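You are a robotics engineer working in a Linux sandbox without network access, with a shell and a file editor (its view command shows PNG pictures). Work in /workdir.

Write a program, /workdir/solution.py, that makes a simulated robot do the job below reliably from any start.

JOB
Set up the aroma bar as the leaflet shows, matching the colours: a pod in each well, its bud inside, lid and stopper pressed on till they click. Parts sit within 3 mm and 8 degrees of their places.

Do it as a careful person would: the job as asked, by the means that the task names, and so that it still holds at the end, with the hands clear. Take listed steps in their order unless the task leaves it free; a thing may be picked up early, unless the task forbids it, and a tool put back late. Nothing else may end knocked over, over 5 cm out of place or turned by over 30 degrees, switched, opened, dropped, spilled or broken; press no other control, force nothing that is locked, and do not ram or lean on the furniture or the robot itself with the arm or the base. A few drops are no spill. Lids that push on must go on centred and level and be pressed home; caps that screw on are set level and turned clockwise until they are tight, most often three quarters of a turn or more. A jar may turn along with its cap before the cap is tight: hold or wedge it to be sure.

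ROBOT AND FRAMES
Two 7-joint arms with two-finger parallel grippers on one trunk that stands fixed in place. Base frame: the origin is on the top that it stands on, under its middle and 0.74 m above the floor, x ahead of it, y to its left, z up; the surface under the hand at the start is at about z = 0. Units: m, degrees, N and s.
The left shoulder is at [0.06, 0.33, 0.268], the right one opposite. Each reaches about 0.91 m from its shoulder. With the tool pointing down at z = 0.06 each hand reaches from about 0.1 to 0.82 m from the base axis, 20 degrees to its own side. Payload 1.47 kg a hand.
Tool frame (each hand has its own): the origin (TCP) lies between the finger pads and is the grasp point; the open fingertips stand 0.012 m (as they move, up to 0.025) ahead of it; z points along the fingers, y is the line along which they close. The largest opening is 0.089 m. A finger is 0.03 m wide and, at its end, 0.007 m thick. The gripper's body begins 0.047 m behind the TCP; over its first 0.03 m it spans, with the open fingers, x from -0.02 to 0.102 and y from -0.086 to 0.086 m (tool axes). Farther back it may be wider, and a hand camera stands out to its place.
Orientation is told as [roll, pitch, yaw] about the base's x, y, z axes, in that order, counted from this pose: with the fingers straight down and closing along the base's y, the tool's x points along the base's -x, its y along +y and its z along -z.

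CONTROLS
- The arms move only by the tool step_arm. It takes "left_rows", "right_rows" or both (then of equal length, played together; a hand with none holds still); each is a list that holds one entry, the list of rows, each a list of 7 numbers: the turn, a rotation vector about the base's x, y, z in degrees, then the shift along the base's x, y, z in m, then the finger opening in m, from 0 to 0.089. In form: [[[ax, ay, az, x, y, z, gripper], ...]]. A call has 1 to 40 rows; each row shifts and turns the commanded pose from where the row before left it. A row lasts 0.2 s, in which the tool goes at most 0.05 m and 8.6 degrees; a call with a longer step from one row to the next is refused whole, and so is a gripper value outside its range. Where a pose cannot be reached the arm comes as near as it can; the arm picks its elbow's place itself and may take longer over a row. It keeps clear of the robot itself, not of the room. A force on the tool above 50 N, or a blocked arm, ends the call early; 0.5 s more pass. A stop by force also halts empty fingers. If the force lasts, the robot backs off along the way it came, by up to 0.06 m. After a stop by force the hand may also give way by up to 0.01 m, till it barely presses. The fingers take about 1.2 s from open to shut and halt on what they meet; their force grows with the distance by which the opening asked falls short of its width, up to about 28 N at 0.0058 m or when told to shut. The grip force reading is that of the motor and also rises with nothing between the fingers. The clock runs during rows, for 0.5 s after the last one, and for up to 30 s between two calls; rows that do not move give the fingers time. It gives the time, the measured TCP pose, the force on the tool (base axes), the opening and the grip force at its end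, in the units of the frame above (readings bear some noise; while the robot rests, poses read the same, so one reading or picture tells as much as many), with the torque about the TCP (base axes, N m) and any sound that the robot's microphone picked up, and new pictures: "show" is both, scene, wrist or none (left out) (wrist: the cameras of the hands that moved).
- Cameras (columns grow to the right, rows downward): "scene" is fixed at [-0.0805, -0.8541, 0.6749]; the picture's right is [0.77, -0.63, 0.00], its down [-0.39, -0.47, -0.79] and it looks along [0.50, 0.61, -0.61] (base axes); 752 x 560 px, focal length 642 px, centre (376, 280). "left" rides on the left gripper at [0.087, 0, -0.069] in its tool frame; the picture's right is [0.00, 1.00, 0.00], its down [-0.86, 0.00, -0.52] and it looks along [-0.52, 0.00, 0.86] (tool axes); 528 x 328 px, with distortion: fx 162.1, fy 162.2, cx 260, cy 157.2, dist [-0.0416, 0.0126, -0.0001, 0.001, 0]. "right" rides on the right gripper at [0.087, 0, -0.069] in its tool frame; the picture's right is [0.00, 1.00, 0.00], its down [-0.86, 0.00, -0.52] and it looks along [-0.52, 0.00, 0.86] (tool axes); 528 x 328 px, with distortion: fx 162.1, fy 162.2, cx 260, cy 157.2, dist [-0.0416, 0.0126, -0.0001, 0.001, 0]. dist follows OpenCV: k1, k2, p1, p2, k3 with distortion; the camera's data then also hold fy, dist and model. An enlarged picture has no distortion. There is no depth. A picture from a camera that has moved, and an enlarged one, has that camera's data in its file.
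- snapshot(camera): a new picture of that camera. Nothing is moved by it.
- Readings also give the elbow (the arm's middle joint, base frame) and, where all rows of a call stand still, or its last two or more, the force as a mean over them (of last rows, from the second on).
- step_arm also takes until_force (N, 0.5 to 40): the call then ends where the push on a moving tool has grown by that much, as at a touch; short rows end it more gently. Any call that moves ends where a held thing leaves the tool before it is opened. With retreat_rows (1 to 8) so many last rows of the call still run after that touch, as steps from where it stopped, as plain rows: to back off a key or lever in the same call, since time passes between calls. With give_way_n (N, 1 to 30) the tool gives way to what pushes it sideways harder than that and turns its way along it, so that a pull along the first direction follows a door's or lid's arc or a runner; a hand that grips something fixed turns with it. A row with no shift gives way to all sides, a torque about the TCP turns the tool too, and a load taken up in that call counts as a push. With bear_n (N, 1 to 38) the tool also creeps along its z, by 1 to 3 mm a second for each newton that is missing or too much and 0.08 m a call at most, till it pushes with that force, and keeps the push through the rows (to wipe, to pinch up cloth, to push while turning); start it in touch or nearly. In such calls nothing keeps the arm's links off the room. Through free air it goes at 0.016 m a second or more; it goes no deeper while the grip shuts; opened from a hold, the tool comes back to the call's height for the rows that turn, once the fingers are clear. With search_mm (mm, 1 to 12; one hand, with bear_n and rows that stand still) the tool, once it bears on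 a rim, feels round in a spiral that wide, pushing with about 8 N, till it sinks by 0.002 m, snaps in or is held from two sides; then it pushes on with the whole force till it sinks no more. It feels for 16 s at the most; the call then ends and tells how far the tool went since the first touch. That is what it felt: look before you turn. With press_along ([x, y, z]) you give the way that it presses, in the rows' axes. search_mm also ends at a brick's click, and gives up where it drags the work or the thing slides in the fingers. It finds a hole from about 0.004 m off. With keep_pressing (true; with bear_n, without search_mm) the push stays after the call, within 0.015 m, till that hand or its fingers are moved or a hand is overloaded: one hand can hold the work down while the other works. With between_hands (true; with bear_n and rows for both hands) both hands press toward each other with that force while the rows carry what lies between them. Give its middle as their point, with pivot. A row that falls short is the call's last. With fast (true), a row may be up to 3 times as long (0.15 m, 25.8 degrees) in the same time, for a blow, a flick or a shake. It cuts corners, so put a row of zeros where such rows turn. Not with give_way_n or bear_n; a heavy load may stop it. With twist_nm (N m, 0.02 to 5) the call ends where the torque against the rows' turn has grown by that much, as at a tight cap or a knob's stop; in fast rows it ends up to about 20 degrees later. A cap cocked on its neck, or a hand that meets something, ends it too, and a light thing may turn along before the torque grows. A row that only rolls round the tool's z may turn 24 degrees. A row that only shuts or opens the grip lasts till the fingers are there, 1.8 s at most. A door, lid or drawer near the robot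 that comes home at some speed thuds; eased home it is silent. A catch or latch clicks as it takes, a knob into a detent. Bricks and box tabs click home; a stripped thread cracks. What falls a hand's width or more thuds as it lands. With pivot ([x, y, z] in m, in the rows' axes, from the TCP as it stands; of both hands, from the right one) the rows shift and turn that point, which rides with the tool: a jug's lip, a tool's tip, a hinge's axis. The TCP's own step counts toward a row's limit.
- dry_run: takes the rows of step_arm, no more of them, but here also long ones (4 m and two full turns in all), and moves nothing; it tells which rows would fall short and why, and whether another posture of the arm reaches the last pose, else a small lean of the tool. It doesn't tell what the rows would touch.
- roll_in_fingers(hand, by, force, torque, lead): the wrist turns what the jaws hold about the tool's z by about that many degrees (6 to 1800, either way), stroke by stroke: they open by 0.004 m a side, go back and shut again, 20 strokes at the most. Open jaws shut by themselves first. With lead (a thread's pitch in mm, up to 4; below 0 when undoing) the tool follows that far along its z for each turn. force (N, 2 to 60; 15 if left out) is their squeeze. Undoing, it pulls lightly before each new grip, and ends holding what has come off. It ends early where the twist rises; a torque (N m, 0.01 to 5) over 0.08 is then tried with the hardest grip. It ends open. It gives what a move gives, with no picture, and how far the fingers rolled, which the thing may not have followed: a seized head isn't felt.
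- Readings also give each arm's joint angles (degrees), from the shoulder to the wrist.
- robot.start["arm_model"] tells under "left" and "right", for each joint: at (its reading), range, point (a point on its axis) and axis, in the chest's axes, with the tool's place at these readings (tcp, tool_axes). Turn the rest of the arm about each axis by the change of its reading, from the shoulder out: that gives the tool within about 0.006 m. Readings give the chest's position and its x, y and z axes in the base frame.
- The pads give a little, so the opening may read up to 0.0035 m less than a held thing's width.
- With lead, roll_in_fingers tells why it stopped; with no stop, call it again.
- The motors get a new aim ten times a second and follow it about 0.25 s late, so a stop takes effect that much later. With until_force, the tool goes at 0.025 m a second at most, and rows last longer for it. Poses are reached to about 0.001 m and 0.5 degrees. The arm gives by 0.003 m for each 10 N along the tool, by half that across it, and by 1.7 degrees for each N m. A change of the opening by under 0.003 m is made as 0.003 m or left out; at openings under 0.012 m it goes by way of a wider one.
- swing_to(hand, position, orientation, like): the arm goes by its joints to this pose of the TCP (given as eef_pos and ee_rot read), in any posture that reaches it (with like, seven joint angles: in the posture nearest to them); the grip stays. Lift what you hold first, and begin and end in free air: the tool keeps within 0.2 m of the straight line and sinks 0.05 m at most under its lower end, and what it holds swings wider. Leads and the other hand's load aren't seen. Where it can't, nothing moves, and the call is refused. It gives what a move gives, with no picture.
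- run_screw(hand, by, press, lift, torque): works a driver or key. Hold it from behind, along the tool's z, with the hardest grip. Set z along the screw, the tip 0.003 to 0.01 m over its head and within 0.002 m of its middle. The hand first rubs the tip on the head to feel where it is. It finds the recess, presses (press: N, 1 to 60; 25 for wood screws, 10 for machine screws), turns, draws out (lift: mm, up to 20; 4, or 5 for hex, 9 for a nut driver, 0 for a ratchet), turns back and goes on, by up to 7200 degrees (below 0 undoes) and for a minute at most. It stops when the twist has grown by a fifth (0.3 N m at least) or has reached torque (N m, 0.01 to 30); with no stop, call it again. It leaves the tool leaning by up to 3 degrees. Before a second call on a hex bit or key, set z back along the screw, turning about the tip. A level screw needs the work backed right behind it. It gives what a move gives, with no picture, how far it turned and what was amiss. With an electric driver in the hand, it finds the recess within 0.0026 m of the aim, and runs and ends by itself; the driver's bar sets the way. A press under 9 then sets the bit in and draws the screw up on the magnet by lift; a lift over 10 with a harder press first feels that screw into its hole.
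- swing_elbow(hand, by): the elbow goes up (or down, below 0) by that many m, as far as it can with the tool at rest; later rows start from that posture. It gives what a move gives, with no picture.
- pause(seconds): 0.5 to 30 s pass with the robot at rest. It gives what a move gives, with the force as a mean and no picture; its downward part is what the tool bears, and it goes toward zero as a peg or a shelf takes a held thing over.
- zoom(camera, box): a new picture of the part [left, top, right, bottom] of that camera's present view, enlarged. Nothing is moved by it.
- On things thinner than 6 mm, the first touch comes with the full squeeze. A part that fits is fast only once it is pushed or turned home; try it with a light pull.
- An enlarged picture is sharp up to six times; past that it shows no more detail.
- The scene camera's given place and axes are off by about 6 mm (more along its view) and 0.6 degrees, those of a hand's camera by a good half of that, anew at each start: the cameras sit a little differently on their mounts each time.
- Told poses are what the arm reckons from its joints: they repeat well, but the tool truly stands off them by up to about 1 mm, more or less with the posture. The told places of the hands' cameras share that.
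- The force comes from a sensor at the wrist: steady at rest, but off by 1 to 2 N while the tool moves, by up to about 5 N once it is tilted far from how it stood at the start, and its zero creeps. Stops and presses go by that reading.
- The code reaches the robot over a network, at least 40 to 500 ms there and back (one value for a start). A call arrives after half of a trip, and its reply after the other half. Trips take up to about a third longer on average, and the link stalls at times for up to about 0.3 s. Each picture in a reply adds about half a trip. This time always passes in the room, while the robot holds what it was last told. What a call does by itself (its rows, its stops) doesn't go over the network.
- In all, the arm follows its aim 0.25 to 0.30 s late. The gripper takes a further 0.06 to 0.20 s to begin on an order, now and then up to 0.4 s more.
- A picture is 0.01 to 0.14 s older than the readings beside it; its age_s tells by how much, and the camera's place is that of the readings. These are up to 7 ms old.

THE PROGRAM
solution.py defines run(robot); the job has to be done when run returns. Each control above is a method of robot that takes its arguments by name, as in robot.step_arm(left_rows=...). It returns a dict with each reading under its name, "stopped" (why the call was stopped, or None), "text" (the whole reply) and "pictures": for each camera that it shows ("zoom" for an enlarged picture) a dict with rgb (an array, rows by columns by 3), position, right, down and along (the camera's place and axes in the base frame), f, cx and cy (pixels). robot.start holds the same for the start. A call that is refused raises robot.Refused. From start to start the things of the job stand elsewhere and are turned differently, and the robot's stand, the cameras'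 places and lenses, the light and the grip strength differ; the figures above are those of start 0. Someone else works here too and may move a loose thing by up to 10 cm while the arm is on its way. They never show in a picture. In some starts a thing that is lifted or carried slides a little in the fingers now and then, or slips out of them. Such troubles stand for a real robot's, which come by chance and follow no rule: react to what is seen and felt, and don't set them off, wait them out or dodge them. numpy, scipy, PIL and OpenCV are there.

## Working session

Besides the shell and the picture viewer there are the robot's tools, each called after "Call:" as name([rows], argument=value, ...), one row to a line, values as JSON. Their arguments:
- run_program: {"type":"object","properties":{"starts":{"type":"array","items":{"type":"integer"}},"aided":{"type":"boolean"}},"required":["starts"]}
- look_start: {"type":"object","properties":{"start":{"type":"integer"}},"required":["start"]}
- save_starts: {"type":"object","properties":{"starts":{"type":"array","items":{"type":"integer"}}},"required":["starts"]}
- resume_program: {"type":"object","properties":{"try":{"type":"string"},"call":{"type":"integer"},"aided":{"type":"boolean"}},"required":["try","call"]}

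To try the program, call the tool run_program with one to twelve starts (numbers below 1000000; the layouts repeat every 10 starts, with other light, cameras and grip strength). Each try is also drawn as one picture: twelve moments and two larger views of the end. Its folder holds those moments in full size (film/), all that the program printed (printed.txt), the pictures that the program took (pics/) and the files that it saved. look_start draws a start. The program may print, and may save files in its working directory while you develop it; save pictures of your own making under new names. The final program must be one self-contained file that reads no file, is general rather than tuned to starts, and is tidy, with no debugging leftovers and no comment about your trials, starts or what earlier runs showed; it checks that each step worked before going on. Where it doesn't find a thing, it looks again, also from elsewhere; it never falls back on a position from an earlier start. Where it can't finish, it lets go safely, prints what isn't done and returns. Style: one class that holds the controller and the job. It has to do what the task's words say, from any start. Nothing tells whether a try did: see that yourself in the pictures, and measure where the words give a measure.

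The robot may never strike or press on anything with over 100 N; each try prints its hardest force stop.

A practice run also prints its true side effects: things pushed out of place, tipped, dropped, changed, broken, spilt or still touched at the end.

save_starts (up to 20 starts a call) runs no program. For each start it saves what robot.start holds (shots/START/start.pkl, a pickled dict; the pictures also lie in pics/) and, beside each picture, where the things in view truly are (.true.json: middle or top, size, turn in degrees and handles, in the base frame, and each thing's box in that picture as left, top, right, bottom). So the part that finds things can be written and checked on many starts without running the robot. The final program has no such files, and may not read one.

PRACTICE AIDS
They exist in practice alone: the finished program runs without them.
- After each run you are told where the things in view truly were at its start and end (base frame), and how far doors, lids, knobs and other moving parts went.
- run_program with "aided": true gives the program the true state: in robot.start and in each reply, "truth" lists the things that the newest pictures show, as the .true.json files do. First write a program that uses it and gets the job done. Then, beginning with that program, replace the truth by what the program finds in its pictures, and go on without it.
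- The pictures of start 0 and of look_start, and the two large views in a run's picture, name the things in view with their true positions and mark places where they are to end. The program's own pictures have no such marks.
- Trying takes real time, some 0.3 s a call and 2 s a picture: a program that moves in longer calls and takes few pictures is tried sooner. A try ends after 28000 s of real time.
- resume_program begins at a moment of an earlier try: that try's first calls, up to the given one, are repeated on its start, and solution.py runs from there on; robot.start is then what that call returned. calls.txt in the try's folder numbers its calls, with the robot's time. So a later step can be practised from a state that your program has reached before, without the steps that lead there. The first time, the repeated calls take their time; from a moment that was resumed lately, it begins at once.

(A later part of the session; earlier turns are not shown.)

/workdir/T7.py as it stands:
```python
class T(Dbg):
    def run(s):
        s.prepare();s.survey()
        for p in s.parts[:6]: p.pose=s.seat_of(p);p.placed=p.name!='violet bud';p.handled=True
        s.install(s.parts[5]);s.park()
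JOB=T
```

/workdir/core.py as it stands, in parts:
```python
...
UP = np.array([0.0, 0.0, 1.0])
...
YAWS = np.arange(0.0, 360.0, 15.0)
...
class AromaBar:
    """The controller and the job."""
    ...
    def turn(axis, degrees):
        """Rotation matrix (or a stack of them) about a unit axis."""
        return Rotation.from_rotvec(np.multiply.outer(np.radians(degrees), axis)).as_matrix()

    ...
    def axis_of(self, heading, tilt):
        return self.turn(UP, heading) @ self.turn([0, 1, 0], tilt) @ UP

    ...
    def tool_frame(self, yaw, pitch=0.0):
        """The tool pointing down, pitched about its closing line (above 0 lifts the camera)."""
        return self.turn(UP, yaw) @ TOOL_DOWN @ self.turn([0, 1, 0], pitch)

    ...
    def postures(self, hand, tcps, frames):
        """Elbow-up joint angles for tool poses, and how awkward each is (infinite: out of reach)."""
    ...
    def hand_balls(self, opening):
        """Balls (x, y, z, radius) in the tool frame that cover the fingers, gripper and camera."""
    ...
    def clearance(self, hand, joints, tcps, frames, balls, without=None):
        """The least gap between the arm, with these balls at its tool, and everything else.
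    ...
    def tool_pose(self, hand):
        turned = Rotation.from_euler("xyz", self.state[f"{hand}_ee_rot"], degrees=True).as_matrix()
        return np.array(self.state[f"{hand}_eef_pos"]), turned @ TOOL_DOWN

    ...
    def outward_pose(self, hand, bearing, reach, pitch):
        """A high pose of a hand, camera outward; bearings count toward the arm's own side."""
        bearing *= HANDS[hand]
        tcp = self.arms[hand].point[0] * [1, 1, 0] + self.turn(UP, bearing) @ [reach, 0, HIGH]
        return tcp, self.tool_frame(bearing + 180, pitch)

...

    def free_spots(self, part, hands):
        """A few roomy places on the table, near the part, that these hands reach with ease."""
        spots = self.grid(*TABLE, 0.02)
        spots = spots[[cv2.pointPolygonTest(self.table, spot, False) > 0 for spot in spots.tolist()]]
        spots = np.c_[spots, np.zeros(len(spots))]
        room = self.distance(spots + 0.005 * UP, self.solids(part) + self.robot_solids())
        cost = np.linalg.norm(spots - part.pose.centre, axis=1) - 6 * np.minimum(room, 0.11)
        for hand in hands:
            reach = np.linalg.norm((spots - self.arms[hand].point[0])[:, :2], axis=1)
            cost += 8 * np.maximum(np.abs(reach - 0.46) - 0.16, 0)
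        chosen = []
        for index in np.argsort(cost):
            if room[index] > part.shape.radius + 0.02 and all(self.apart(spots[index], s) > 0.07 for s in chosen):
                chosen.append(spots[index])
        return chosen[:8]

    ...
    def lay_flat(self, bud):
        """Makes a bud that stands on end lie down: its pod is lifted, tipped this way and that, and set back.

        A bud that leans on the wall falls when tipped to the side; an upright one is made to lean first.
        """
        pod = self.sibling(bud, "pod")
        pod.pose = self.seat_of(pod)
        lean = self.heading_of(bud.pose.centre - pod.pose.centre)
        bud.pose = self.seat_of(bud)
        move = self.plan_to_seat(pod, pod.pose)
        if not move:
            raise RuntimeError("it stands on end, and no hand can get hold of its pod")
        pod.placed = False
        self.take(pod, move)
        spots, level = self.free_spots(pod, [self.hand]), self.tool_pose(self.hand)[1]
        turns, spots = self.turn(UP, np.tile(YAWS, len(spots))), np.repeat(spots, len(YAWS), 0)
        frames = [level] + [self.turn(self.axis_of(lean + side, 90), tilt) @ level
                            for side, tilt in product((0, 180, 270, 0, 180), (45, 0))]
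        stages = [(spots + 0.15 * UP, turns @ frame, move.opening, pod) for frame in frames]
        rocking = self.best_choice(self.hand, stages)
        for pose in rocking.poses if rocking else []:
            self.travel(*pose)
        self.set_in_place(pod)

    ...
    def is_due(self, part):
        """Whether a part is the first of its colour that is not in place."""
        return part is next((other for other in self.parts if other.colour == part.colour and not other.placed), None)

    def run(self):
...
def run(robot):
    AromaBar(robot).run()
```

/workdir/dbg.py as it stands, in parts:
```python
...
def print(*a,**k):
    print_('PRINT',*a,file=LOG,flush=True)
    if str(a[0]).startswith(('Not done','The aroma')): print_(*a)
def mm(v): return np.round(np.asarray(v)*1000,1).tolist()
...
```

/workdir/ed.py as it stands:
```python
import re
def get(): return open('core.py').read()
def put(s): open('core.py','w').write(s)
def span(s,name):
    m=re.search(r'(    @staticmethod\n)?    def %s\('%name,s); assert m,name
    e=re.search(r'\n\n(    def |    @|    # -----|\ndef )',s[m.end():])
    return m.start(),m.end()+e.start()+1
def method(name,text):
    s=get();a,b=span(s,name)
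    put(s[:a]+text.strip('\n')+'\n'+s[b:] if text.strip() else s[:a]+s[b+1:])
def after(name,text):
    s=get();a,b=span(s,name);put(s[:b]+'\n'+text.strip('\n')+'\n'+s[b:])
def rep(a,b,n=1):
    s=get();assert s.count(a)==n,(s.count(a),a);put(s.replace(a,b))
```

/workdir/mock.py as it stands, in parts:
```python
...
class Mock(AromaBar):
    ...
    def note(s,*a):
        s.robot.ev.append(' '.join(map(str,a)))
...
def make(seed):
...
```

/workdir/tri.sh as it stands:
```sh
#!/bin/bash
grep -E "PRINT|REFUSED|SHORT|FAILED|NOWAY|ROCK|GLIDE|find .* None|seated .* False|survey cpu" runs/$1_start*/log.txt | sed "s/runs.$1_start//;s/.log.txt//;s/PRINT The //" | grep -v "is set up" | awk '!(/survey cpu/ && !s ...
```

```bash
cd /workdir && export OMP_NUM_THREADS=1 OPENBLAS_NUM_THREADS=1 && grep -E "budtop|ROCK|PRINT" runs/044_start119/log.txt | cut -c1-150; cat > t1.py <<'E'
from mock import *
j=make(5);j.flats={}
for r in (0.3,0.35,0.4,0.45,0.5,0.55,0.6,0.65):
  o=[]
  for z in (0.12,0.15,0.22):
    sp=np.tile([0.06+r,-0.33,z],(24,1));ok=np.ones(24,bool)
    for side,t in((0,0),(0,45),(180,45),(270,45)):
        ok&=np.isfinite(j.postures('right',sp,j.turn(UP,YAWS)@j.turn(j.axis_of(side+7,90),t)@j.tool_frame(100))[1])
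    o.append(int(ok.sum()))
  print(r,o)
print(j.arms['right'].range)
E
python3 t1.py
```

```text
[52 536s]   budtop violet bud [1.9, 12.2, 67.0] ([3.3, 13.0, 9.0], 90, [0.034, 0.07])
[53 536s]   ROCK violet bud
[92 607s]   budtop violet bud [-2.0, 6.9, 65.0] ([-5.4, 4.9, 9.0], 108, [0.028, 0.075])
[93 607s]   ROCK violet bud
[134 676s]   budtop violet bud [1.8, 9.2, 50.0] ([0.7, 7.8, 1.0], 120, [0.029, 0.059])
0.3 [12, 12, 11]
0.35 [18, 18, 17]
0.4 [18, 18, 17]
0.45 [18, 18, 16]
0.5 [18, 18, 14]
0.55 [4, 4, 2]
0.6 [2, 2, 1]
0.65 [0, 0, 0]
[[-175.  175.]
 [-116.  118.]
 [-175.  175.]
 [  -3.  181.]
 [-175.  175.]
 [ -95.  178.]
 [-175.  175.]]
```

```bash
cd /workdir && export OMP_NUM_THREADS=1 OPENBLAS_NUM_THREADS=1 && python3 - <<'E'
from ed import *
rep('''    def free_spots(self, part, hands):
        """A few roomy places on the table, near the part, that these hands reach with ease."""''','''    def free_spots(self, part, hands, spread=0.16):
        """A few roomy places on the table near the part, within this spread of these hands' easiest reach."""''')
rep("np.abs(reach - 0.46) - 0.16, 0)","np.abs(reach - 0.46) - spread, 0)")
rep("self.free_spots(pod, [self.hand]), self","self.free_spots(pod, [self.hand], 0.03), self")
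E
cat core.py dbg.py T7.py > solution.py; cat > t1.py <<'E'
from mock import *
import mock
def f(n):
    j=make(n);j.pstand=1;j.is_due=lambda p:p.kind in('pod','bud') and AromaBar.is_due(j,p);core.print=lambda *a:j.note('PRINT',*a);j.run()
    return n,[e for e in j.robot.ev if not e.startswith(('take','stands','PRINT Not'))]
from multiprocessing import Pool
with Pool(2) as P:
    for o in P.imap(f,range(10)): print(o)
E
python3 t1.py | cut -c1-300
```

```text
(0, ['rock calls 22', 'rock calls 22', 'rock calls 24'])
(1, ['rock calls 24', 'rock calls 24', 'rock calls 22'])
(2, ['rock calls 22', 'rock calls 22', 'rock calls 22'])
(3, ['rock calls 24', 'rock calls 24', 'rock calls 24'])
(4, ['rock calls 26', 'rock calls 24', 'rock calls 22'])
(5, ['rock calls 11', 'rock calls 24', 'rock calls 24'])
(6, ['rock calls 22', 'rock calls 22', 'rock calls 22'])
(7, ['rock calls 22', 'rock calls 22', 'rock calls 22'])
(8, ['rock calls 22', 'rock calls 11', 'rock calls 28'])
(9, ['rock calls 22', 'rock calls 22', 'rock calls 24'])
```

Call:
resume_program(try="043_start119", call=243, aided=true)

```text
start 119: the program ran to its end; ended at 624 s after 137 calls; force stops 0; side effects: none; picture: runs/045_start119/film.png
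truly, at the start (base frame, m): aroma plinth middle [0.348, -0.217, 0.014], turned -34.0 degrees; aroma pod middle [0.123, -0.058, 0.024], turned -156.0 degrees; sample bud middle [0.443, -0.096, 0.014], turned 26.0 degrees; aroma pod middle [0.305, 0.099, 0.024], turned -133.0 degrees; sample bud middle [0.375, -0.004, 0.014], turned 38.0 degrees; aroma pod middle [0.188, 0.042, 0.024], turned -47.0 degrees; sample bud middle [0.409, -0.05, 0.014], turned 50.0 degrees; pod lid middle [0.74, -0.398, 0.007], turned -9.0 degrees; pod stopper middle [0.515, -0.404, 0.011], turned 151.0 degrees; pod lid middle [0.538, -0.318, 0.007], turned -45.0 degrees; pod stopper middle [0.446, -0.411, 0.011], turned -101.0 degrees; pod lid middle [0.638, -0.335, 0.007], turned -159.0 degrees; pod stopper middle [0.499, -0.207, 0.011], turned 160.0 degrees; leaflet middle [0.583, 0.052, 0.133], turned -47.0 degrees; sample dish middle [0.409, -0.05, 0.006], turned -54.0 degrees; stopper block middle [0.545, -0.184, 0.008], turned -45.0 degrees
truly, at the end (base frame, m): aroma plinth middle [0.348, -0.217, 0.014], turned -34.0 degrees; aroma pod middle [0.277, -0.154, 0.042], turned -156.0 degrees; sample bud middle [0.281, -0.16, 0.044], turned 29.0 degrees; aroma pod middle [0.355, -0.208, 0.042], turned -148.0 degrees; sample bud middle [0.353, -0.208, 0.044], turned 35.0 degrees; aroma pod middle [0.433, -0.262, 0.042], turned 178.0 degrees; sample bud middle [0.433, -0.27, 0.044], turned -171.0 degrees; pod lid middle [0.74, -0.398, 0.007], turned -9.0 degrees; pod stopper middle [0.515, -0.404, 0.011], turned 151.0 degrees; pod lid middle [0.538, -0.318, 0.007], turned -45.0 degrees; pod stopper middle [0.446, -0.411, 0.011], turned -101.0 degrees; pod lid middle [0.638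, -0.335, 0.007], turned -159.0 degrees; pod stopper middle [0.499, -0.207, 0.011], turned 160.0 degrees; vape box middle [0.007, 0.658, 0.011], turned -11.0 degrees
```

Call:
resume_program(try="043_start119", call=345, aided=true)

```text
start 119: the program ran to its end; ended at 711 s after 98 calls; force stops 0; side effects: none; picture: runs/046_start119/film.png
truly, at the start (base frame, m): aroma plinth middle [0.348, -0.217, 0.014], turned -34.0 degrees; aroma pod middle [0.123, -0.058, 0.024], turned -156.0 degrees; sample bud middle [0.443, -0.096, 0.014], turned 26.0 degrees; aroma pod middle [0.305, 0.099, 0.024], turned -133.0 degrees; sample bud middle [0.375, -0.004, 0.014], turned 38.0 degrees; aroma pod middle [0.188, 0.042, 0.024], turned -47.0 degrees; sample bud middle [0.409, -0.05, 0.014], turned 50.0 degrees; pod lid middle [0.74, -0.398, 0.007], turned -9.0 degrees; pod stopper middle [0.515, -0.404, 0.011], turned 151.0 degrees; pod lid middle [0.538, -0.318, 0.007], turned -45.0 degrees; pod stopper middle [0.446, -0.411, 0.011], turned -101.0 degrees; pod lid middle [0.638, -0.335, 0.007], turned -159.0 degrees; pod stopper middle [0.499, -0.207, 0.011], turned 160.0 degrees; leaflet middle [0.583, 0.052, 0.133], turned -47.0 degrees; sample dish middle [0.409, -0.05, 0.006], turned -54.0 degrees; stopper block middle [0.545, -0.184, 0.008], turned -45.0 degrees
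truly, at the end (base frame, m): aroma plinth middle [0.348, -0.217, 0.014], turned -34.0 degrees; aroma pod middle [0.277, -0.154, 0.042], turned -156.0 degrees; sample bud middle [0.281, -0.16, 0.044], turned 29.0 degrees; aroma pod middle [0.355, -0.208, 0.042], turned -148.0 degrees; sample bud middle [0.353, -0.208, 0.044], turned 35.0 degrees; aroma pod middle [0.434, -0.261, 0.042], turned -137.0 degrees; sample bud middle [0.439, -0.266, 0.044], turned -126.0 degrees; pod lid middle [0.74, -0.398, 0.007], turned -9.0 degrees; pod stopper middle [0.515, -0.404, 0.011], turned 151.0 degrees; pod lid middle [0.538, -0.318, 0.007], turned -45.0 degrees; pod stopper middle [0.446, -0.411, 0.011], turned -101.0 degrees; pod lid middle [0.638, -0.335, 0.007], turned -159.0 degrees; pod stopper middle [0.499, -0.207, 0.011], turned 160.0 degrees; vape box middle [0.007, 0.658, 0.011], turned -11.0 degrees
```

```bash
cd /workdir && export OMP_NUM_THREADS=1 OPENBLAS_NUM_THREADS=1 && cat > t1.py <<'E'
from mock import *
def f(n):
    j=make(n);j.pstand=1;j.is_due=lambda p:p.kind in('pod','bud') and AromaBar.is_due(j,p);core.print=lambda *a:j.note('PRINT',*a)
    bc=j.best_choice;out=[]
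    def b(h,st,*a,**k):
        r=bc(h,st,*a,**k)
        if len(st)==11 and not r:
            out.append((h,mm(st[0][0][::24,:2])))
            for t,f_,o,w in st[:6]:
                q,s=j.postures(h,t,f_);g=j.clearance(h,q,t,f_,j.hand_balls(o),w)
                out.append((np.isfinite(s).reshape(-1,24).sum(1).tolist(),(np.isfinite(s)&(g>0)).reshape(-1,24).sum(1).tolist()))
        return r
    j.best_choice=b;j.run()
    return n,j.flats['leaflet'],out
from multiprocessing import Pool
with Pool(2) as P:
    for o in P.imap(f,[5,8]): print(o)
E
python3 t1.py | cut -c1-900
```

```text
(5, array([ 5.0300e-01,  9.0000e-03, -1.3285e+02]), [('right', [[40.0, 160.0], [80.0, 100.0], [120.0, 180.0], [200.0, 200.0], [120.0, 20.0], [240.0, 260.0], [160.0, 260.0], [280.0, 320.0]]), ([23, 23, 23, 23, 23, 23, 23, 23], [0, 14, 0, 0, 21, 0, 0, 0]), ([19, 20, 18, 15, 19, 13, 13, 10], [3, 7, 4, 6, 8, 5, 0, 5]), ([23, 23, 23, 23, 23, 23, 23, 23], [0, 14, 0, 0, 21, 0, 0, 0]), ([21, 22, 20, 16, 21, 13, 13, 10], [3, 8, 7, 9, 10, 7, 0, 5]), ([23, 23, 23, 23, 23, 23, 23, 23], [0, 14, 0, 0, 21, 0, 0, 0]), ([21, 22, 20, 16, 21, 13, 13, 10], [1, 6, 4, 9, 10, 7, 0, 5])])
(8, array([ 4.670e-01, -1.100e-02, -4.285e+01]), [('left', [[80.0, -160.0], [80.0, -80.0], [140.0, -200.0], [200.0, -240.0], [100.0, 20.0], [220.0, -320.0], [340.0, 240.0], [140.0, 80.0]]), ([23, 23, 23, 23, 22, 23, 23, 23], [0, 15, 0, 0, 18, 0, 2, 23]), ([21, 21, 16, 12, 19, 6, 18, 18], [0, 6, 0, 0, 8, 0, 5, 13]), ([23, 23, 23, 23, 22, 23, 23, 23], [0, 15, 0, 0, 18, 0, 2, 23]), ([21, 21, 18, 14, 20, 10, 19, 18], [0, 5, 0, 0, 10, 0, 6, 12]), ([23, 23, 23, 23, 22, 23, 23, 23], [0, 15, 0, 0, 18, 0, 2, 23]), ([19, 19, 18, 14, 18, 10, 17, 16], [0, 7, 0, 0, 10, 0, 3, 12])])
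```

```bash
cd /workdir && export OMP_NUM_THREADS=1 OPENBLAS_NUM_THREADS=1 && python3 - <<'E'
from ed import *
rep('''        for hand in hands:
            reach = np.linalg.norm((spots - self.arms[hand].point[0])[:, :2], axis=1)
            cost += 8 * np.maximum(np.abs(reach - 0.46) - spread, 0)
''','''        for hand, arm in self.arms.items():
            reach = np.linalg.norm((spots - arm.point[0])[:, :2], axis=1)
            cost += 8 * np.maximum(np.abs(reach - 0.46) - spread if hand in hands else 0.3 - reach, 0)
''')
rep("self.free_spots(pod, [self.hand], 0.03), self","self.free_spots(pod, [self.hand], 0.05), self")
E
cat > t1.py <<'E'
from mock import *
def f(n):
    j=make(n);j.pstand=1;j.is_due=lambda p:p.kind in('pod','bud') and AromaBar.is_due(j,p);core.print=lambda *a:j.note('PRINT',*a);j.run()
    return n,[e[11:] for e in j.robot.ev if not e.startswith(('take','stands','PRINT Not'))]
from multiprocessing import Pool
with Pool(2) as P:
    print(list(P.imap(f,range(30))))
E
python3 t1.py | cut -c1-1500
```

```text
[(0, ['22', '22', '24']), (1, ['24', '24', '22']), (2, ['22', '22', '22']), (3, ['24', '22', '22']), (4, ['26', '24', '22']), (5, ['11', '24', '11']), (6, ['22', '22', '22']), (7, ['22', '22', '22']), (8, ['22', '25', '28']), (9, ['22', '22', '24']), (10, ['22', '22', '22']), (11, ['22', '24', '22']), (12, ['34', '22', '22']), (13, ['22', '24', '24']), (14, ['22', '22', '24']), (15, ['11', '24', '11']), (16, ['22', '22', '22']), (17, ['22', '22', '22']), (18, ['24', '22', '22']), (19, ['24', '22', '24']), (20, ['22', '22', '22']), (21, ['24', '22', '22']), (22, ['22', '22', '22']), (23, ['22', '22', '24']), (24, ['24', '22', '22']), (25, ['22', '22', '22']), (26, ['22', '22', '22']), (27, ['22', '22', '22']), (28, ['28', '26', '24']), (29, ['22',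 '22', '22'])]
```

```bash
cd /workdir && export OMP_NUM_THREADS=1 OPENBLAS_NUM_THREADS=1 && python3 - <<'E'
from ed import *
rep('''    def free_spots(self, part, hands, spread=0.16):
        """A few roomy places on the table near the part, within this spread of these hands' easiest reach."""''','''    def free_spots(self, part, hands):
        """A few roomy places on the table, near the part, that these hands reach with ease."""''')
rep("np.abs(reach - 0.46) - spread if","np.abs(reach - 0.46) - 0.16 if")
rep('''        spots, level = self.free_spots(pod, [self.hand], 0.05), self.tool_pose(self.hand)[1]
        turns,''','''        level = self.tool_pose(self.hand)[1]
        spots = [self.outward_pose(self.hand, bearing, 0.42, 0)[0] * [1, 1, 0] for bearing in range(-75, 31, 15)]
        turns,''')
E
python3 t1.py | cut -c1-1500
```

```text
[(0, ['22', '22', '24']), (1, ['24', '22', '22']), (2, ['22', '22', '22']), (3, ['24', '22', '24']), (4, ['24', '22', '22']), (5, ['22', '22', '22']), (6, ['22', '22', '22']), (7, ['22', '22', '22']), (8, ['27', '22', '22']), (9, ['22', '22', '22']), (10, ['24', '22', '22']), (11, ['22', '22', '26']), (12, ['34', '22', '22']), (13, ['22', '26', '24']), (14, ['22', '22', '22']), (15, ['28', '26', '22']), (16, ['24', '22', '22']), (17, ['22', '22', '22']), (18, ['22', '26', '22']), (19, ['22', '22', '22']), (20, ['22', '22', '22']), (21, ['26', '22', '22']), (22, ['24', '22', '22']), (23, ['24', '22', '24']), (24, ['24', '22', '22']), (25, ['22', '22', '22']), (26, ['22', '22', '22']), (27, ['22', '22', '22']), (28, ['22', '22', '22']), (29, ['22', '22', '22'])]
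```

```bash
cd /workdir && cp core.py core_v8.py && cat core.py dbg.py > solution.py; grep -A12 "seated green stopper False" runs/043_start116/log.txt | grep -v plinth | cut -c1-170
```

```text
[379 547s]   seated green stopper False [0.2, 0.1, 1.3] [338.2, -417.8, 78.8] tilt 13 hd -67 sc 0.81 | err [-0.8, 1.2, -0.2] true tilt 0 yaw 71.0
[380 547s] locate green stopper [338.2, -417.8, 78.8] tilt 13 hd -67 sc 0.81 | err [-0.8, 1.2, -0.2] true tilt 0 yaw 71.0
[380 547s]   take right cost 4.5 tilt 3 -> 10 wider 0.0 spot [-9.5, 0.0, 22.7] goal [338.0, -417.7, 77.5] [-21.0, -20.0, 0.0, 160.0, 4.0, 41.0, 36.0]
[386 557s]   held [-9.7, 0.0, 23.0] ('true', [-9.3, 0.2, 22.2], 0) cmd 0.008 0.0201 27.2
[392 564s]   lower [0.3, 0.1, 4.7]
[394 566s]   push 7 [0.2, 0.0, 0.0] z 0.1065 False
[401 574s]   lower [0.6, 0.2, 4.9]
[404 577s]   push 7 [-0.1, 0.2, -0.3] z 0.1064 False
[411 585s]   lower [1.0, -0.1, 6.2]
```

Call:
run_program(starts=[120,121,122,123,124,125,126,127,128,129], aided=true)

```text
start 120: the program ran to its end; ended at 827 s after 537 calls; force stops 0; side effects: none; picture: runs/047_start120/film.png
truly, at the start (base frame, m): aroma plinth middle [0.259, -0.128, 0.014], turned -50.0 degrees; aroma pod middle [0.189, 0.075, 0.024], turned -90.0 degrees; sample bud middle [0.463, -0.154, 0.014], turned -7.0 degrees; aroma pod middle [0.579, 0.163, 0.024], turned 42.0 degrees; sample bud middle [0.457, -0.04, 0.014], turned 5.0 degrees; aroma pod middle [0.483, 0.161, 0.024], turned 82.0 degrees; sample bud middle [0.46, -0.097, 0.014], turned 17.0 degrees; pod lid middle [0.259, -0.542, 0.007], turned 14.0 degrees; pod stopper middle [0.28, -0.424, 0.011], turned 68.0 degrees; pod lid middle [0.322, -0.348, 0.007], turned 71.0 degrees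; pod stopper middle [0.483, -0.553, 0.011], turned 145.0 degrees; pod lid middle [0.449, -0.453, 0.007], turned -104.0 degrees; pod stopper middle [0.446, -0.234, 0.011], turned 177.0 degrees; leaflet middle [0.641, -0.158, 0.133], turned -93.0 degrees; sample dish middle [0.459, -0.097, 0.006], turned -87.0 degrees; stopper block middle [0.455, -0.315, 0.008], turned -90.0 degrees
truly, at the end (base frame, m): aroma plinth middle [0.259, -0.127, 0.014], turned -50.0 degrees; aroma pod middle [0.208, -0.046, 0.042], turned -90.0 degrees; sample bud middle [0.205, -0.048, 0.044], turned -21.0 degrees; aroma pod middle [0.269, -0.119, 0.042], turned -17.0 degrees; sample bud middle [0.272, -0.114, 0.044], turned -15.0 degrees; aroma pod middle [0.33, -0.193, 0.042], turned 25.0 degrees; sample bud middle [0.33, -0.193, 0.044], turned 16.0 degrees; pod lid middle [0.269, -0.119, 0.067], turned 131.0 degrees; pod stopper middle [0.269, -0.119, 0.078], turned 159.0 degrees; pod lid middle [0.33, -0.193, 0.067], turned -55.0 degrees; pod stopper middle [0.33, -0.193, 0.078], turned 132.0 degrees; scrap tray middle [0.4, 0.81, 0.011], turned -90.0 degrees
The aroma bar is set up.

start 121: the program ran to its end; ended at 701 s after 471 calls; force stops 0; side effects: none; picture: runs/047_start121/film.png
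truly, at the start (base frame, m): aroma plinth middle [0.269, 0.285, 0.014], turned 42.0 degrees; aroma pod middle [0.729, 0.257, 0.024], turned -127.0 degrees; sample bud middle [0.444, 0.147, 0.014], turned -55.0 degrees; aroma pod middle [0.665, 0.399, 0.024], turned -102.0 degrees; sample bud middle [0.525, 0.227, 0.014], turned -43.0 degrees; aroma pod middle [0.438, 0.281, 0.024], turned -45.0 degrees; sample bud middle [0.485, 0.187, 0.014], turned -31.0 degrees; pod lid middle [0.194, 0.043, 0.007], turned -59.0 degrees; pod stopper middle [0.328, 0.127, 0.011], turned 152.0 degrees; pod lid middle [0.069, -0.116, 0.007], turned 71.0 degrees; pod stopper middle [0.122, 0.141, 0.011], turned 10.0 degrees; pod lid middle [0.193, -0.167, 0.007], turned 165.0 degrees; pod stopper middle [0.235, 0.107, 0.011], turned 66.0 degrees; leaflet middle [0.563, 0.004, 0.133], turned -136.0 degrees; sample dish middle [0.484, 0.187, 0.006], turned -135.0 degrees; stopper block middle [0.311, 0.021, 0.008], turned -135.0 degrees
truly, at the end (base frame, m): aroma plinth middle [0.269, 0.285, 0.014], turned 42.0 degrees; aroma pod middle [0.192, 0.229, 0.042], turned 129.0 degrees; sample bud middle [0.19, 0.226, 0.044], turned 102.0 degrees; aroma pod middle [0.262, 0.293, 0.042], turned -98.0 degrees; sample bud middle [0.264, 0.296, 0.044], turned -162.0 degrees; aroma pod middle [0.332, 0.358, 0.042], turned -15.0 degrees; sample bud middle [0.332, 0.351, 0.048], turned -151.0 degrees; pod lid middle [0.192, 0.229, 0.067], turned -133.0 degrees; pod stopper middle [0.192, 0.229, 0.078], turned -133.0 degrees; pod lid middle [0.262, 0.293, 0.067], turned 128.0 degrees; pod stopper middle [0.262, 0.293, 0.078], turned 25.0 degrees; pod lid middle [0.332, 0.358, 0.067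], turned -45.0 degrees; pod stopper middle [0.332, 0.358, 0.078], turned 112.0 degrees
The aroma bar is set up.

start 122: the program ran to its end; ended at 743 s after 506 calls; force stops 0; side effects: none; picture: runs/047_start122/film.png
truly, at the start (base frame, m): aroma plinth middle [0.284, -0.254, 0.014], turned 102.0 degrees; aroma pod middle [0.092, -0.146, 0.024], turned -145.0 degrees; sample bud middle [0.421, -0.075, 0.014], turned 42.0 degrees; aroma pod middle [0.293, 0.17, 0.024], turned -67.0 degrees; sample bud middle [0.331, -0.004, 0.014], turned 54.0 degrees; aroma pod middle [0.179, 0.088, 0.024], turned 101.0 degrees; sample bud middle [0.376, -0.04, 0.014], turned 66.0 degrees; pod lid middle [0.666, -0.517, 0.007], turned 82.0 degrees; pod stopper middle [0.466, -0.382, 0.011], turned -137.0 degrees; pod lid middle [0.594, -0.357, 0.007], turned 140.0 degrees; pod stopper middle [0.551, -0.286, 0.011], turned 112.0 degrees; pod lid middle [0.779, -0.249, 0.007], turned 17.0 degrees; pod stopper middle [0.607, -0.165, 0.011], turned 2.0 degrees; leaflet middle [0.601, 0.033, 0.133], turned -45.0 degrees; sample dish middle [0.376, -0.04, 0.006], turned -38.0 degrees; stopper block middle [0.545, -0.184, 0.008], turned -45.0 degrees
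truly, at the end (base frame, m): aroma plinth middle [0.284, -0.254, 0.014], turned 102.0 degrees; aroma pod middle [0.294, -0.349, 0.042], turned -145.0 degrees; sample bud middle [0.297, -0.351, 0.044], turned 15.0 degrees; aroma pod middle [0.274, -0.256, 0.042], turned -173.0 degrees; sample bud middle [0.27, -0.255, 0.044], turned 10.0 degrees; aroma pod middle [0.253, -0.163, 0.042], turned 41.0 degrees; sample bud middle [0.252, -0.16, 0.044], turned 106.0 degrees; pod lid middle [0.294, -0.349, 0.067], turned 82.0 degrees; pod stopper middle [0.294, -0.349, 0.078], turned -167.0 degrees; pod lid middle [0.274, -0.256, 0.067], turned 140.0 degrees; pod stopper middle [0.274, -0.256, 0.078], turned 172.0 degrees; pod lid middle [0.253, -0.163, 0.067], turned 137.0 degrees; pod stopper middle [0.253, -0.163, 0.078], turned 78.0 degrees; vape box middle [0.007, 0.658, 0.011], turned -11.0 degrees
The aroma bar is set up.

start 123: the program ran to its end; ended at 671 s after 486 calls; force stops 0; side effects: none; picture: runs/047_start123/film.png
truly, at the start (base frame, m): aroma plinth middle [0.248, -0.205, 0.014], turned 75.0 degrees; aroma pod middle [0.189, -0.001, 0.024], turned 105.0 degrees; sample bud middle [0.378, -0.021, 0.014], turned 31.0 degrees; aroma pod middle [0.09, 0.105, 0.024], turned 149.0 degrees; sample bud middle [0.304, 0.065, 0.014], turned 43.0 degrees; aroma pod middle [0.336, 0.215, 0.024], turned -77.0 degrees; sample bud middle [0.341, 0.022, 0.014], turned 55.0 degrees; pod lid middle [0.566, -0.501, 0.007], turned -120.0 degrees; pod stopper middle [0.757, -0.366, 0.011], turned 103.0 degrees; pod lid middle [0.766, -0.186, 0.007], turned -140.0 degrees; pod stopper middle [0.431, -0.077, 0.011], turned 165.0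 degrees; pod lid middle [0.416, -0.366, 0.007], turned -153.0 degrees; pod stopper middle [0.564, -0.401, 0.011], turned 29.0 degrees; leaflet middle [0.593, 0.042, 0.133], turned -45.0 degrees; sample dish middle [0.34, 0.021, 0.006], turned -49.0 degrees; stopper block middle [0.545, -0.184, 0.008], turned -45.0 degrees
truly, at the end (base frame, m): aroma plinth middle [0.248, -0.205, 0.014], turned 75.0 degrees; aroma pod middle [0.212, -0.294, 0.042], turned 30.0 degrees; sample bud middle [0.213, -0.297, 0.044], turned -4.0 degrees; aroma pod middle [0.237, -0.202, 0.042], turned 149.0 degrees; sample bud middle [0.236, -0.205, 0.044], turned 0.0 degrees; aroma pod middle [0.262, -0.11, 0.042], turned -32.0 degrees; sample bud middle [0.261, -0.105, 0.044], turned 31.0 degrees; pod lid middle [0.212, -0.294, 0.067], turned 0.0 degrees; pod stopper middle [0.212, -0.294, 0.078], turned 12.0 degrees; pod lid middle [0.237, -0.202, 0.067], turned -8.0 degrees; pod stopper middle [0.237, -0.202, 0.078], turned 75.0 degrees; pod lid middle [0.262, -0.11, 0.067], turned -123.0 degrees; pod stopper middle [0.262, -0.11, 0.078], turned 88.0 degrees
The aroma bar is set up.

start 124: the program ran to its end; ended at 749 s after 488 calls; force stops 0; side effects: none; picture: runs/047_start124/film.png
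truly, at the start (base frame, m): aroma plinth middle [0.307, -0.314, 0.014], turned 28.0 degrees; aroma pod middle [0.194, -0.021, 0.024], turned 56.0 degrees; sample bud middle [0.404, -0.075, 0.014], turned 28.0 degrees; aroma pod middle [0.188, -0.194, 0.024], turned 175.0 degrees; sample bud middle [0.333, 0.015, 0.014], turned 40.0 degrees; aroma pod middle [0.28, 0.126, 0.024], turned -60.0 degrees; sample bud middle [0.369, -0.03, 0.014], turned 52.0 degrees; pod lid middle [0.72, -0.304, 0.007], turned -152.0 degrees; pod stopper middle [0.461, -0.192, 0.011], turned -30.0 degrees; pod lid middle [0.491, -0.37, 0.007], turned -45.0 degrees; pod stopper middle [0.522, -0.249, 0.011], turned -173.0 degrees; pod lid middle [0.627, -0.387, 0.007], turned -25.0 degrees; pod stopper middle [0.562, -0.358, 0.011], turned -73.0 degrees; leaflet middle [0.596, 0.024, 0.133], turned -49.0 degrees; sample dish middle [0.368, -0.03, 0.006], turned -52.0 degrees; stopper block middle [0.544, -0.184, 0.008], turned -45.0 degrees
truly, at the end (base frame, m): aroma plinth middle [0.307, -0.314, 0.014], turned 28.0 degrees; aroma pod middle [0.218, -0.348, 0.042], turned -62.0 degrees; sample bud middle [0.215, -0.347, 0.044], turned -3.0 degrees; aroma pod middle [0.302, -0.304, 0.042], turned 174.0 degrees; sample bud middle [0.303, -0.305, 0.044], turned 5.0 degrees; aroma pod middle [0.386, -0.259, 0.042], turned -75.0 degrees; sample bud middle [0.392, -0.263, 0.044], turned 52.0 degrees; pod lid middle [0.218, -0.348, 0.067], turned -77.0 degrees; pod stopper middle [0.218, -0.348, 0.078], turned -45.0 degrees; pod lid middle [0.302, -0.304, 0.067], turned -89.0 degrees; pod stopper middle [0.302, -0.304, 0.078], turned 156.0 degrees; pod lid middle [0.386, -0.259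, 0.067], turned -25.0 degrees; pod stopper middle [0.386, -0.259, 0.078], turned -88.0 degrees; vape box middle [0.007, 0.658, 0.011], turned -11.0 degrees
The aroma bar is set up.

start 125: the program ran to its end; ended at 712 s after 513 calls; force stops 0; side effects: none; picture: runs/047_start125/film.png
truly, at the start (base frame, m): aroma plinth middle [0.295, 0.126, 0.014], turned -139.0 degrees; aroma pod middle [0.482, 0.363, 0.024], turned -97.0 degrees; sample bud middle [0.426, 0.03, 0.014], turned -53.0 degrees; aroma pod middle [0.702, 0.239, 0.024], turned -129.0 degrees; sample bud middle [0.503, 0.114, 0.014], turned -41.0 degrees; aroma pod middle [0.593, 0.248, 0.024], turned -38.0 degrees; sample bud middle [0.465, 0.072, 0.014], turned -29.0 degrees; pod lid middle [-0.01, -0.111, 0.007], turned 158.0 degrees; pod stopper middle [0.166, 0.144, 0.011], turned -117.0 degrees; pod lid middle [0.151, -0.107, 0.007], turned 44.0 degrees; pod stopper middle [0.178, -0.022, 0.011], turned -157.0 degrees; pod lid middle [0.225, -0.214, 0.007], turned -40.0 degrees; pod stopper middle [0.168, -0.181, 0.011], turned 72.0 degrees; sample dish middle [0.464, 0.072, 0.006], turned -133.0 degrees; leaflet middle [0.575, -0.057, 0.133], turned -133.0 degrees; stopper block middle [0.311, -0.049, 0.008], turned -135.0 degrees
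truly, at the end (base frame, m): aroma plinth middle [0.295, 0.126, 0.014], turned -139.0 degrees; aroma pod middle [0.375, 0.179, 0.042], turned -113.0 degrees; sample bud middle [0.377, 0.179, 0.044], turned -28.0 degrees; aroma pod middle [0.303, 0.117, 0.042], turned 126.0 degrees; sample bud middle [0.3, 0.118, 0.044], turned -31.0 degrees; aroma pod middle [0.231, 0.055, 0.042], turned -129.0 degrees; sample bud middle [0.234, 0.052, 0.047], turned -74.0 degrees; pod lid middle [0.375, 0.179, 0.067], turned -173.0 degrees; pod stopper middle [0.375, 0.179, 0.078], turned -117.0 degrees; pod lid middle [0.303, 0.117, 0.067], turned 59.0 degrees; pod stopper middle [0.303, 0.117, 0.078], turned 173.0 degrees; pod lid middle [0.231, 0.055, 0.067], turned -40.0 degrees; pod stopper middle [0.231, 0.055, 0.078], turned 26.0 degrees
The aroma bar is set up.

start 126: the program ran to its end; ended at 647 s after 508 calls; force stops 0; side effects: none; picture: runs/047_start126/film.png
truly, at the start (base frame, m): aroma plinth middle [0.334, -0.322, 0.014], turned 100.0 degrees; aroma pod middle [0.076, -0.086, 0.024], turned 78.0 degrees; sample bud middle [0.362, -0.036, 0.014], turned 47.0 degrees; aroma pod middle [0.217, 0.134, 0.024], turned -174.0 degrees; sample bud middle [0.267, 0.027, 0.014], turned 59.0 degrees; aroma pod middle [0.208, -0.137, 0.024], turned -71.0 degrees; sample bud middle [0.314, -0.005, 0.014], turned 71.0 degrees; pod lid middle [0.613, -0.447, 0.007], turned 33.0 degrees; pod stopper middle [0.475, -0.457, 0.011], turned 41.0 degrees; pod lid middle [0.753, -0.338, 0.007], turned -113.0 degrees; pod stopper middle [0.468, -0.068, 0.011], turned -2.0 degrees; pod lid middle [0.648, -0.247, 0.007], turned 42.0 degrees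; pod stopper middle [0.531, -0.249, 0.011], turned 35.0 degrees; leaflet middle [0.6, 0.029, 0.133], turned -47.0 degrees; sample dish middle [0.314, -0.005, 0.006], turned -33.0 degrees; stopper block middle [0.545, -0.184, 0.008], turned -45.0 degrees
truly, at the end (base frame, m): aroma plinth middle [0.334, -0.322, 0.014], turned 100.0 degrees; aroma pod middle [0.339, -0.418, 0.042], turned -28.0 degrees; sample bud middle [0.341, -0.416, 0.044], turned 61.0 degrees; aroma pod middle [0.323, -0.324, 0.042], turned 142.0 degrees; sample bud middle [0.318, -0.329, 0.044], turned -51.0 degrees; aroma pod middle [0.307, -0.23, 0.042], turned -97.0 degrees; sample bud middle [0.309, -0.231, 0.044], turned 58.0 degrees; pod lid middle [0.339, -0.418, 0.067], turned 78.0 degrees; pod stopper middle [0.339, -0.418, 0.078], turned 11.0 degrees; pod lid middle [0.323, -0.324, 0.067], turned -173.0 degrees; pod stopper middle [0.323, -0.324, 0.078], turned -2.0 degrees; pod lid middle [0.307, -0.23, 0.067], turned 116.0 degrees; pod stopper middle [0.307, -0.23, 0.078], turned 20.0 degrees; vape box middle [0.007, 0.658, 0.011], turned -11.0 degrees
The aroma bar is set up.

start 127: the program ran to its end; ended at 707 s after 527 calls; force stops 0; side effects: none; picture: runs/047_start127/film.png
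truly, at the start (base frame, m): aroma plinth middle [0.349, 0.359, 0.014], turned 51.0 degrees; aroma pod middle [0.683, 0.385, 0.024], turned -48.0 degrees; sample bud middle [0.397, 0.141, 0.014], turned -52.0 degrees; aroma pod middle [0.505, 0.329, 0.024], turned -147.0 degrees; sample bud middle [0.474, 0.225, 0.014], turned -40.0 degrees; aroma pod middle [0.567, 0.507, 0.024], turned -54.0 degrees; sample bud middle [0.436, 0.183, 0.014], turned -28.0 degrees; pod lid middle [0.091, 0.114, 0.007], turned -177.0 degrees; pod stopper middle [0.386, 0.04, 0.011], turned -125.0 degrees; pod lid middle [0.24, -0.155, 0.007], turned 44.0 degrees; pod stopper middle [0.243, 0.175, 0.011], turned 131.0 degrees; pod lid middle [0.354, -0.094, 0.007], turned -96.0 degrees; pod stopper middle [0.394, 0.256, 0.011], turned -81.0 degrees; leaflet middle [0.593, 0.062, 0.133], turned -133.0 degrees; stopper block middle [0.311, 0.021, 0.008], turned -135.0 degrees; sample dish middle [0.435, 0.184, 0.006], turned -132.0 degrees
truly, at the end (base frame, m): aroma plinth middle [0.349, 0.359, 0.014], turned 51.0 degrees; aroma pod middle [0.281, 0.293, 0.042], turned -122.0 degrees; sample bud middle [0.28, 0.293, 0.044], turned -139.0 degrees; aroma pod middle [0.341, 0.366, 0.042], turned -117.0 degrees; sample bud middle [0.341, 0.366, 0.044], turned -1.0 degrees; aroma pod middle [0.401, 0.44, 0.042], turned -24.0 degrees; sample bud middle [0.398, 0.442, 0.044], turned 46.0 degrees; pod lid middle [0.281, 0.293, 0.067], turned 124.0 degrees; pod stopper middle [0.281, 0.293, 0.078], turned -50.0 degrees; pod lid middle [0.341, 0.366, 0.067], turned 59.0 degrees; pod stopper middle [0.341, 0.366, 0.078], turned 131.0 degrees; pod lid middle [0.401, 0.44, 0.067], turned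 40.0 degrees; pod stopper middle [0.401, 0.44, 0.078], turned -81.0 degrees
The aroma bar is set up.

start 128: the program ran to its end; ended at 748 s after 497 calls; force stops 0; side effects: none; picture: runs/047_start128/film.png
truly, at the start (base frame, m): aroma plinth middle [0.253, -0.114, 0.014], turned -54.0 degrees; aroma pod middle [0.092, 0.039, 0.024], turned -36.0 degrees; sample bud middle [0.317, 0.035, 0.014], turned 33.0 degrees; aroma pod middle [0.331, 0.277, 0.024], turned 97.0 degrees; sample bud middle [0.239, 0.118, 0.014], turned 45.0 degrees; aroma pod middle [0.097, 0.199, 0.024], turned 148.0 degrees; sample bud middle [0.278, 0.077, 0.014], turned 57.0 degrees; pod lid middle [0.536, -0.396, 0.007], turned 159.0 degrees; pod stopper middle [0.409, -0.011, 0.011], turned 71.0 degrees; pod lid middle [0.43, -0.252, 0.007], turned -35.0 degrees; pod stopper middle [0.498, -0.299, 0.011], turned -12.0 degrees; pod lid middle [0.604, -0.283, 0.007], turned 139.0 degrees; pod stopper middle [0.328, -0.393, 0.011], turned 162.0 degrees; leaflet middle [0.534, 0.062, 0.133], turned -43.0 degrees; sample dish middle [0.277, 0.076, 0.006], turned -47.0 degrees; stopper block middle [0.474, -0.113, 0.008], turned -45.0 degrees
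truly, at the end (base frame, m): aroma plinth middle [0.253, -0.114, 0.014], turned -54.0 degrees; aroma pod middle [0.207, -0.029, 0.042], turned -35.0 degrees; sample bud middle [0.207, -0.027, 0.044], turned 16.0 degrees; aroma pod middle [0.263, -0.107, 0.042], turned 157.0 degrees; sample bud middle [0.268, -0.112, 0.044], turned 33.0 degrees; aroma pod middle [0.32, -0.183, 0.042], turned -107.0 degrees; sample bud middle [0.32, -0.18, 0.044], turned -6.0 degrees; pod lid middle [0.207, -0.029, 0.067], turned -65.0 degrees; pod stopper middle [0.207, -0.029, 0.078], turned 101.0 degrees; pod lid middle [0.263, -0.107, 0.067], turned 25.0 degrees; pod stopper middle [0.263, -0.107, 0.078], turned 50.0 degrees; pod lid middle [0.32, -0.183, 0.067], turned 124.0 degrees; pod stopper middle [0.32, -0.183, 0.078], turned -138.0 degrees; flower tin middle [0.184, 0.481, 0.023], turned -80.0 degrees
The aroma bar is set up.

start 129: the program ran to its end; ended at 691 s after 494 calls; force stops 0; side effects: none; picture: runs/047_start129/film.png
truly, at the start (base frame, m): aroma plinth middle [0.348, -0.217, 0.014], turned -34.0 degrees; aroma pod middle [0.123, -0.058, 0.024], turned -156.0 degrees; sample bud middle [0.443, -0.096, 0.014], turned 26.0 degrees; aroma pod middle [0.305, 0.099, 0.024], turned -133.0 degrees; sample bud middle [0.375, -0.004, 0.014], turned 38.0 degrees; aroma pod middle [0.188, 0.042, 0.024], turned -47.0 degrees; sample bud middle [0.409, -0.05, 0.014], turned 50.0 degrees; pod lid middle [0.74, -0.398, 0.007], turned -9.0 degrees; pod stopper middle [0.515, -0.404, 0.011], turned 151.0 degrees; pod lid middle [0.538, -0.318, 0.007], turned -45.0 degrees; pod stopper middle [0.446, -0.411, 0.011], turned -101.0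 degrees; pod lid middle [0.638, -0.335, 0.007], turned -159.0 degrees; pod stopper middle [0.499, -0.207, 0.011], turned 160.0 degrees; leaflet middle [0.583, 0.052, 0.133], turned -47.0 degrees; sample dish middle [0.409, -0.05, 0.006], turned -54.0 degrees; stopper block middle [0.545, -0.184, 0.008], turned -45.0 degrees
truly, at the end (base frame, m): aroma plinth middle [0.348, -0.217, 0.014], turned -34.0 degrees; aroma pod middle [0.276, -0.153, 0.042], turned -156.0 degrees; sample bud middle [0.276, -0.149, 0.044], turned -10.0 degrees; aroma pod middle [0.356, -0.207, 0.042], turned 168.0 degrees; sample bud middle [0.358, -0.204, 0.044], turned 49.0 degrees; aroma pod middle [0.434, -0.261, 0.042], turned -151.0 degrees; sample bud middle [0.435, -0.254, 0.044], turned 2.0 degrees; pod lid middle [0.276, -0.153, 0.067], turned 111.0 degrees; pod stopper middle [0.276, -0.153, 0.078], turned -179.0 degrees; pod lid middle [0.356, -0.207, 0.067], turned 0.0 degrees; pod stopper middle [0.356, -0.207, 0.078], turned -41.0 degrees; pod lid middle [0.434, -0.261, 0.067], turned -114.0 degrees; pod stopper middle [0.434, -0.261, 0.078], turned 161.0 degrees; vape box middle [0.007, 0.658, 0.011], turned -11.0 degrees
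The aroma bar is set up.
```

```bash
cd /workdir && ./tri.sh 047; grep -E "budtop violet" runs/047_start12[15]/log.txt | cut -c18-200; for s in 121 125; do sed -n '/INSTALLED orange lid/,/INSTALLED violet lid/p' runs/047_start$s/log.txt | grep -E "lower|push|heard|seated" | cut -c1-150; done;  sed -n '/INSTALLED violet lid/,/INSTALLED green stopper/p' runs/043_start116/log.txt | grep -vE "plinth" | cut -c1-150 | sed -n '5,40p'; grep -c "heard snap" runs/047_start12*/log.txt | tr '\n' ' '
```

```text
122:violet pod: it is no longer where it was seen.
123:[50 76s]   find green pod 2 None
124:orange lid: the fingers met something.
125:[244 346s]   NOWAY right [57.2, -109.3, 90.3] [-57.8, -122.1, 90.5] there is no clear way for the arm
126:violet stopper: it is no longer where it was seen.
126:[452 583s]   find violet stopper 2 None
127:[165 224s]   ROCK green bud
/log.txt:[227 352s]   budtop violet bud [0.6, -5.8, 57.0] ([0.8, -6.3, 5.0], 116, [0.026, 0.069])
/log.txt:[241 340s]   budtop violet bud [5.8, -4.6, 57.0] ([6.5, -6.2, 9.0], 110, [0.028, 0.075])
[329 508s]   lower [0.2, -0.2, 2.7]
[332 511s]   push 7 [0.6, 0.0, -0.2] z 0.0882 False
[339 518s]   seated violet lid True [0.4, -0.2, 2.3] [331.6, 357.5, 69.3] tilt 1 hd -88 sc 0.82 | err [-0.4, -0.5, 1.3] true tilt 0 yaw -45.0
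  [346] heard snap [[-2.8, 0.6, 17.8], [-0.2, 0.1, 0.3]]
[347 528s]   push 42 [1.3, -0.3, -1.3] z 0.0995 True
[361 522s]   lower [0.0, 0.1, 1.5]
[364 525s]   push 7 [0.5, 0.1, 0.0] z 0.0891 False
[371 532s]   seated violet lid True [1.4, 0.2, 1.1] [232.0, 55.0, 68.1] tilt 1 hd 28 sc 0.83 | err [1.0, -0.0, 0.1] true tilt 0 yaw -40.0
  [378] heard snap [[-0.1, 0.4, -0.2], [-1.7, -4.8, 17.0]]
[379 541s]   push 42 [0.0, -0.9, -1.0] z 0.0999 True
[361 524s]   lastlook stopper 0.97 [0.2, -0.7, -0.0]
[363 528s]   held [-0.4, -0.0, 21.7] ('true', [-0.6, 0.0, 21.3], 0) cmd 0.008 0.0187 27.6
[369 536s]   lower [0.6, -0.4, 1.4]
[372 539s]   push 7 [0.4, -0.2, 0.0] z 0.1006 False
[372 539s]   letgo ('true', [-0.2, 0.5, 21.6], 0) [-0.4, -0.0, 21.7]
[379 547s]   seated green stopper False [0.2, 0.1, 1.3] [338.2, -417.8, 78.8] tilt 13 hd -67 sc 0.81 | err [-0.8, 1.2, -0.2] true tilt 0 yaw 71.0
[380 547s] locate green stopper [338.2, -417.8, 78.8] tilt 13 hd -67 sc 0.81 | err [-0.8, 1.2, -0.2] true tilt 0 yaw 71.0
[380 547s]   take right cost 4.5 tilt 3 -> 10 wider 0.0 spot [-9.5, 0.0, 22.7] goal [338.0, -417.7, 77.5] [-21.0, -20.0, 0.0, 160.0, 4.0, 41.0, 36.0]
[386 557s]   held [-9.7, 0.0, 23.0] ('true', [-9.3, 0.2, 22.2], 0) cmd 0.008 0.0201 27.2
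[392 564s]   lower [0.3, 0.1, 4.7]
[394 566s]   push 7 [0.2, 0.0, 0.0] z 0.1065 False
[401 574s]   lower [0.6, 0.2, 4.9]
[404 577s]   push 7 [-0.1, 0.2, -0.3] z 0.1064 False
[411 585s]   lower [1.0, -0.1, 6.2]
[414 588s]   push 7 [0.1, 0.2, -0.1] z 0.1079 False
[421 596s]   lower [0.8, -0.3, 4.3]
[425 600s]   push 7 [-0.3, 0.1, -1.3] z 0.1048 False
[425 600s]   letgo ('true', [-8.7, -0.2, 22.6], 10) [-9.7, 0.0, 23.0]
[432 607s]   seated green stopper True [0.9, 0.2, 1.2] [338.9, -417.4, 78.7] tilt 6 hd -63 sc 0.82 | err [-0.1, 0.6, -0.3] true tilt 0 yaw 39.0
[432 607s] locate green stopper [338.9, -417.4, 78.7] tilt 6 hd -63 sc 0.82 | err [-0.1, 0.6, -0.3] true tilt 0 yaw 39.0
[435 611s]   lastlook stopper 0.73 [0.6, 0.4, 0.0]
  [439] heard snap [[0.0, 0.5, 0.3], [-6.6, 1.3, 18.6]]
[440 617s]   push 42 [-0.3, -0.2, -1.2] z 0.1129 True
[441 618s] INSTALLED green stopper cpu 3.7
runs/047_start120/log.txt:6 runs/047_start121/log.txt:6 runs/047_start122/log.txt:6 runs/047_start123/log.txt:6 runs/047_start124/log.txt:6 runs/047_start125/log.txt:6 runs/047_start126/log.txt:6 runs/047_start127/log.txt:6 runs/047_start128/log.txt:6 runs/047_start129/log.txt:6 
```

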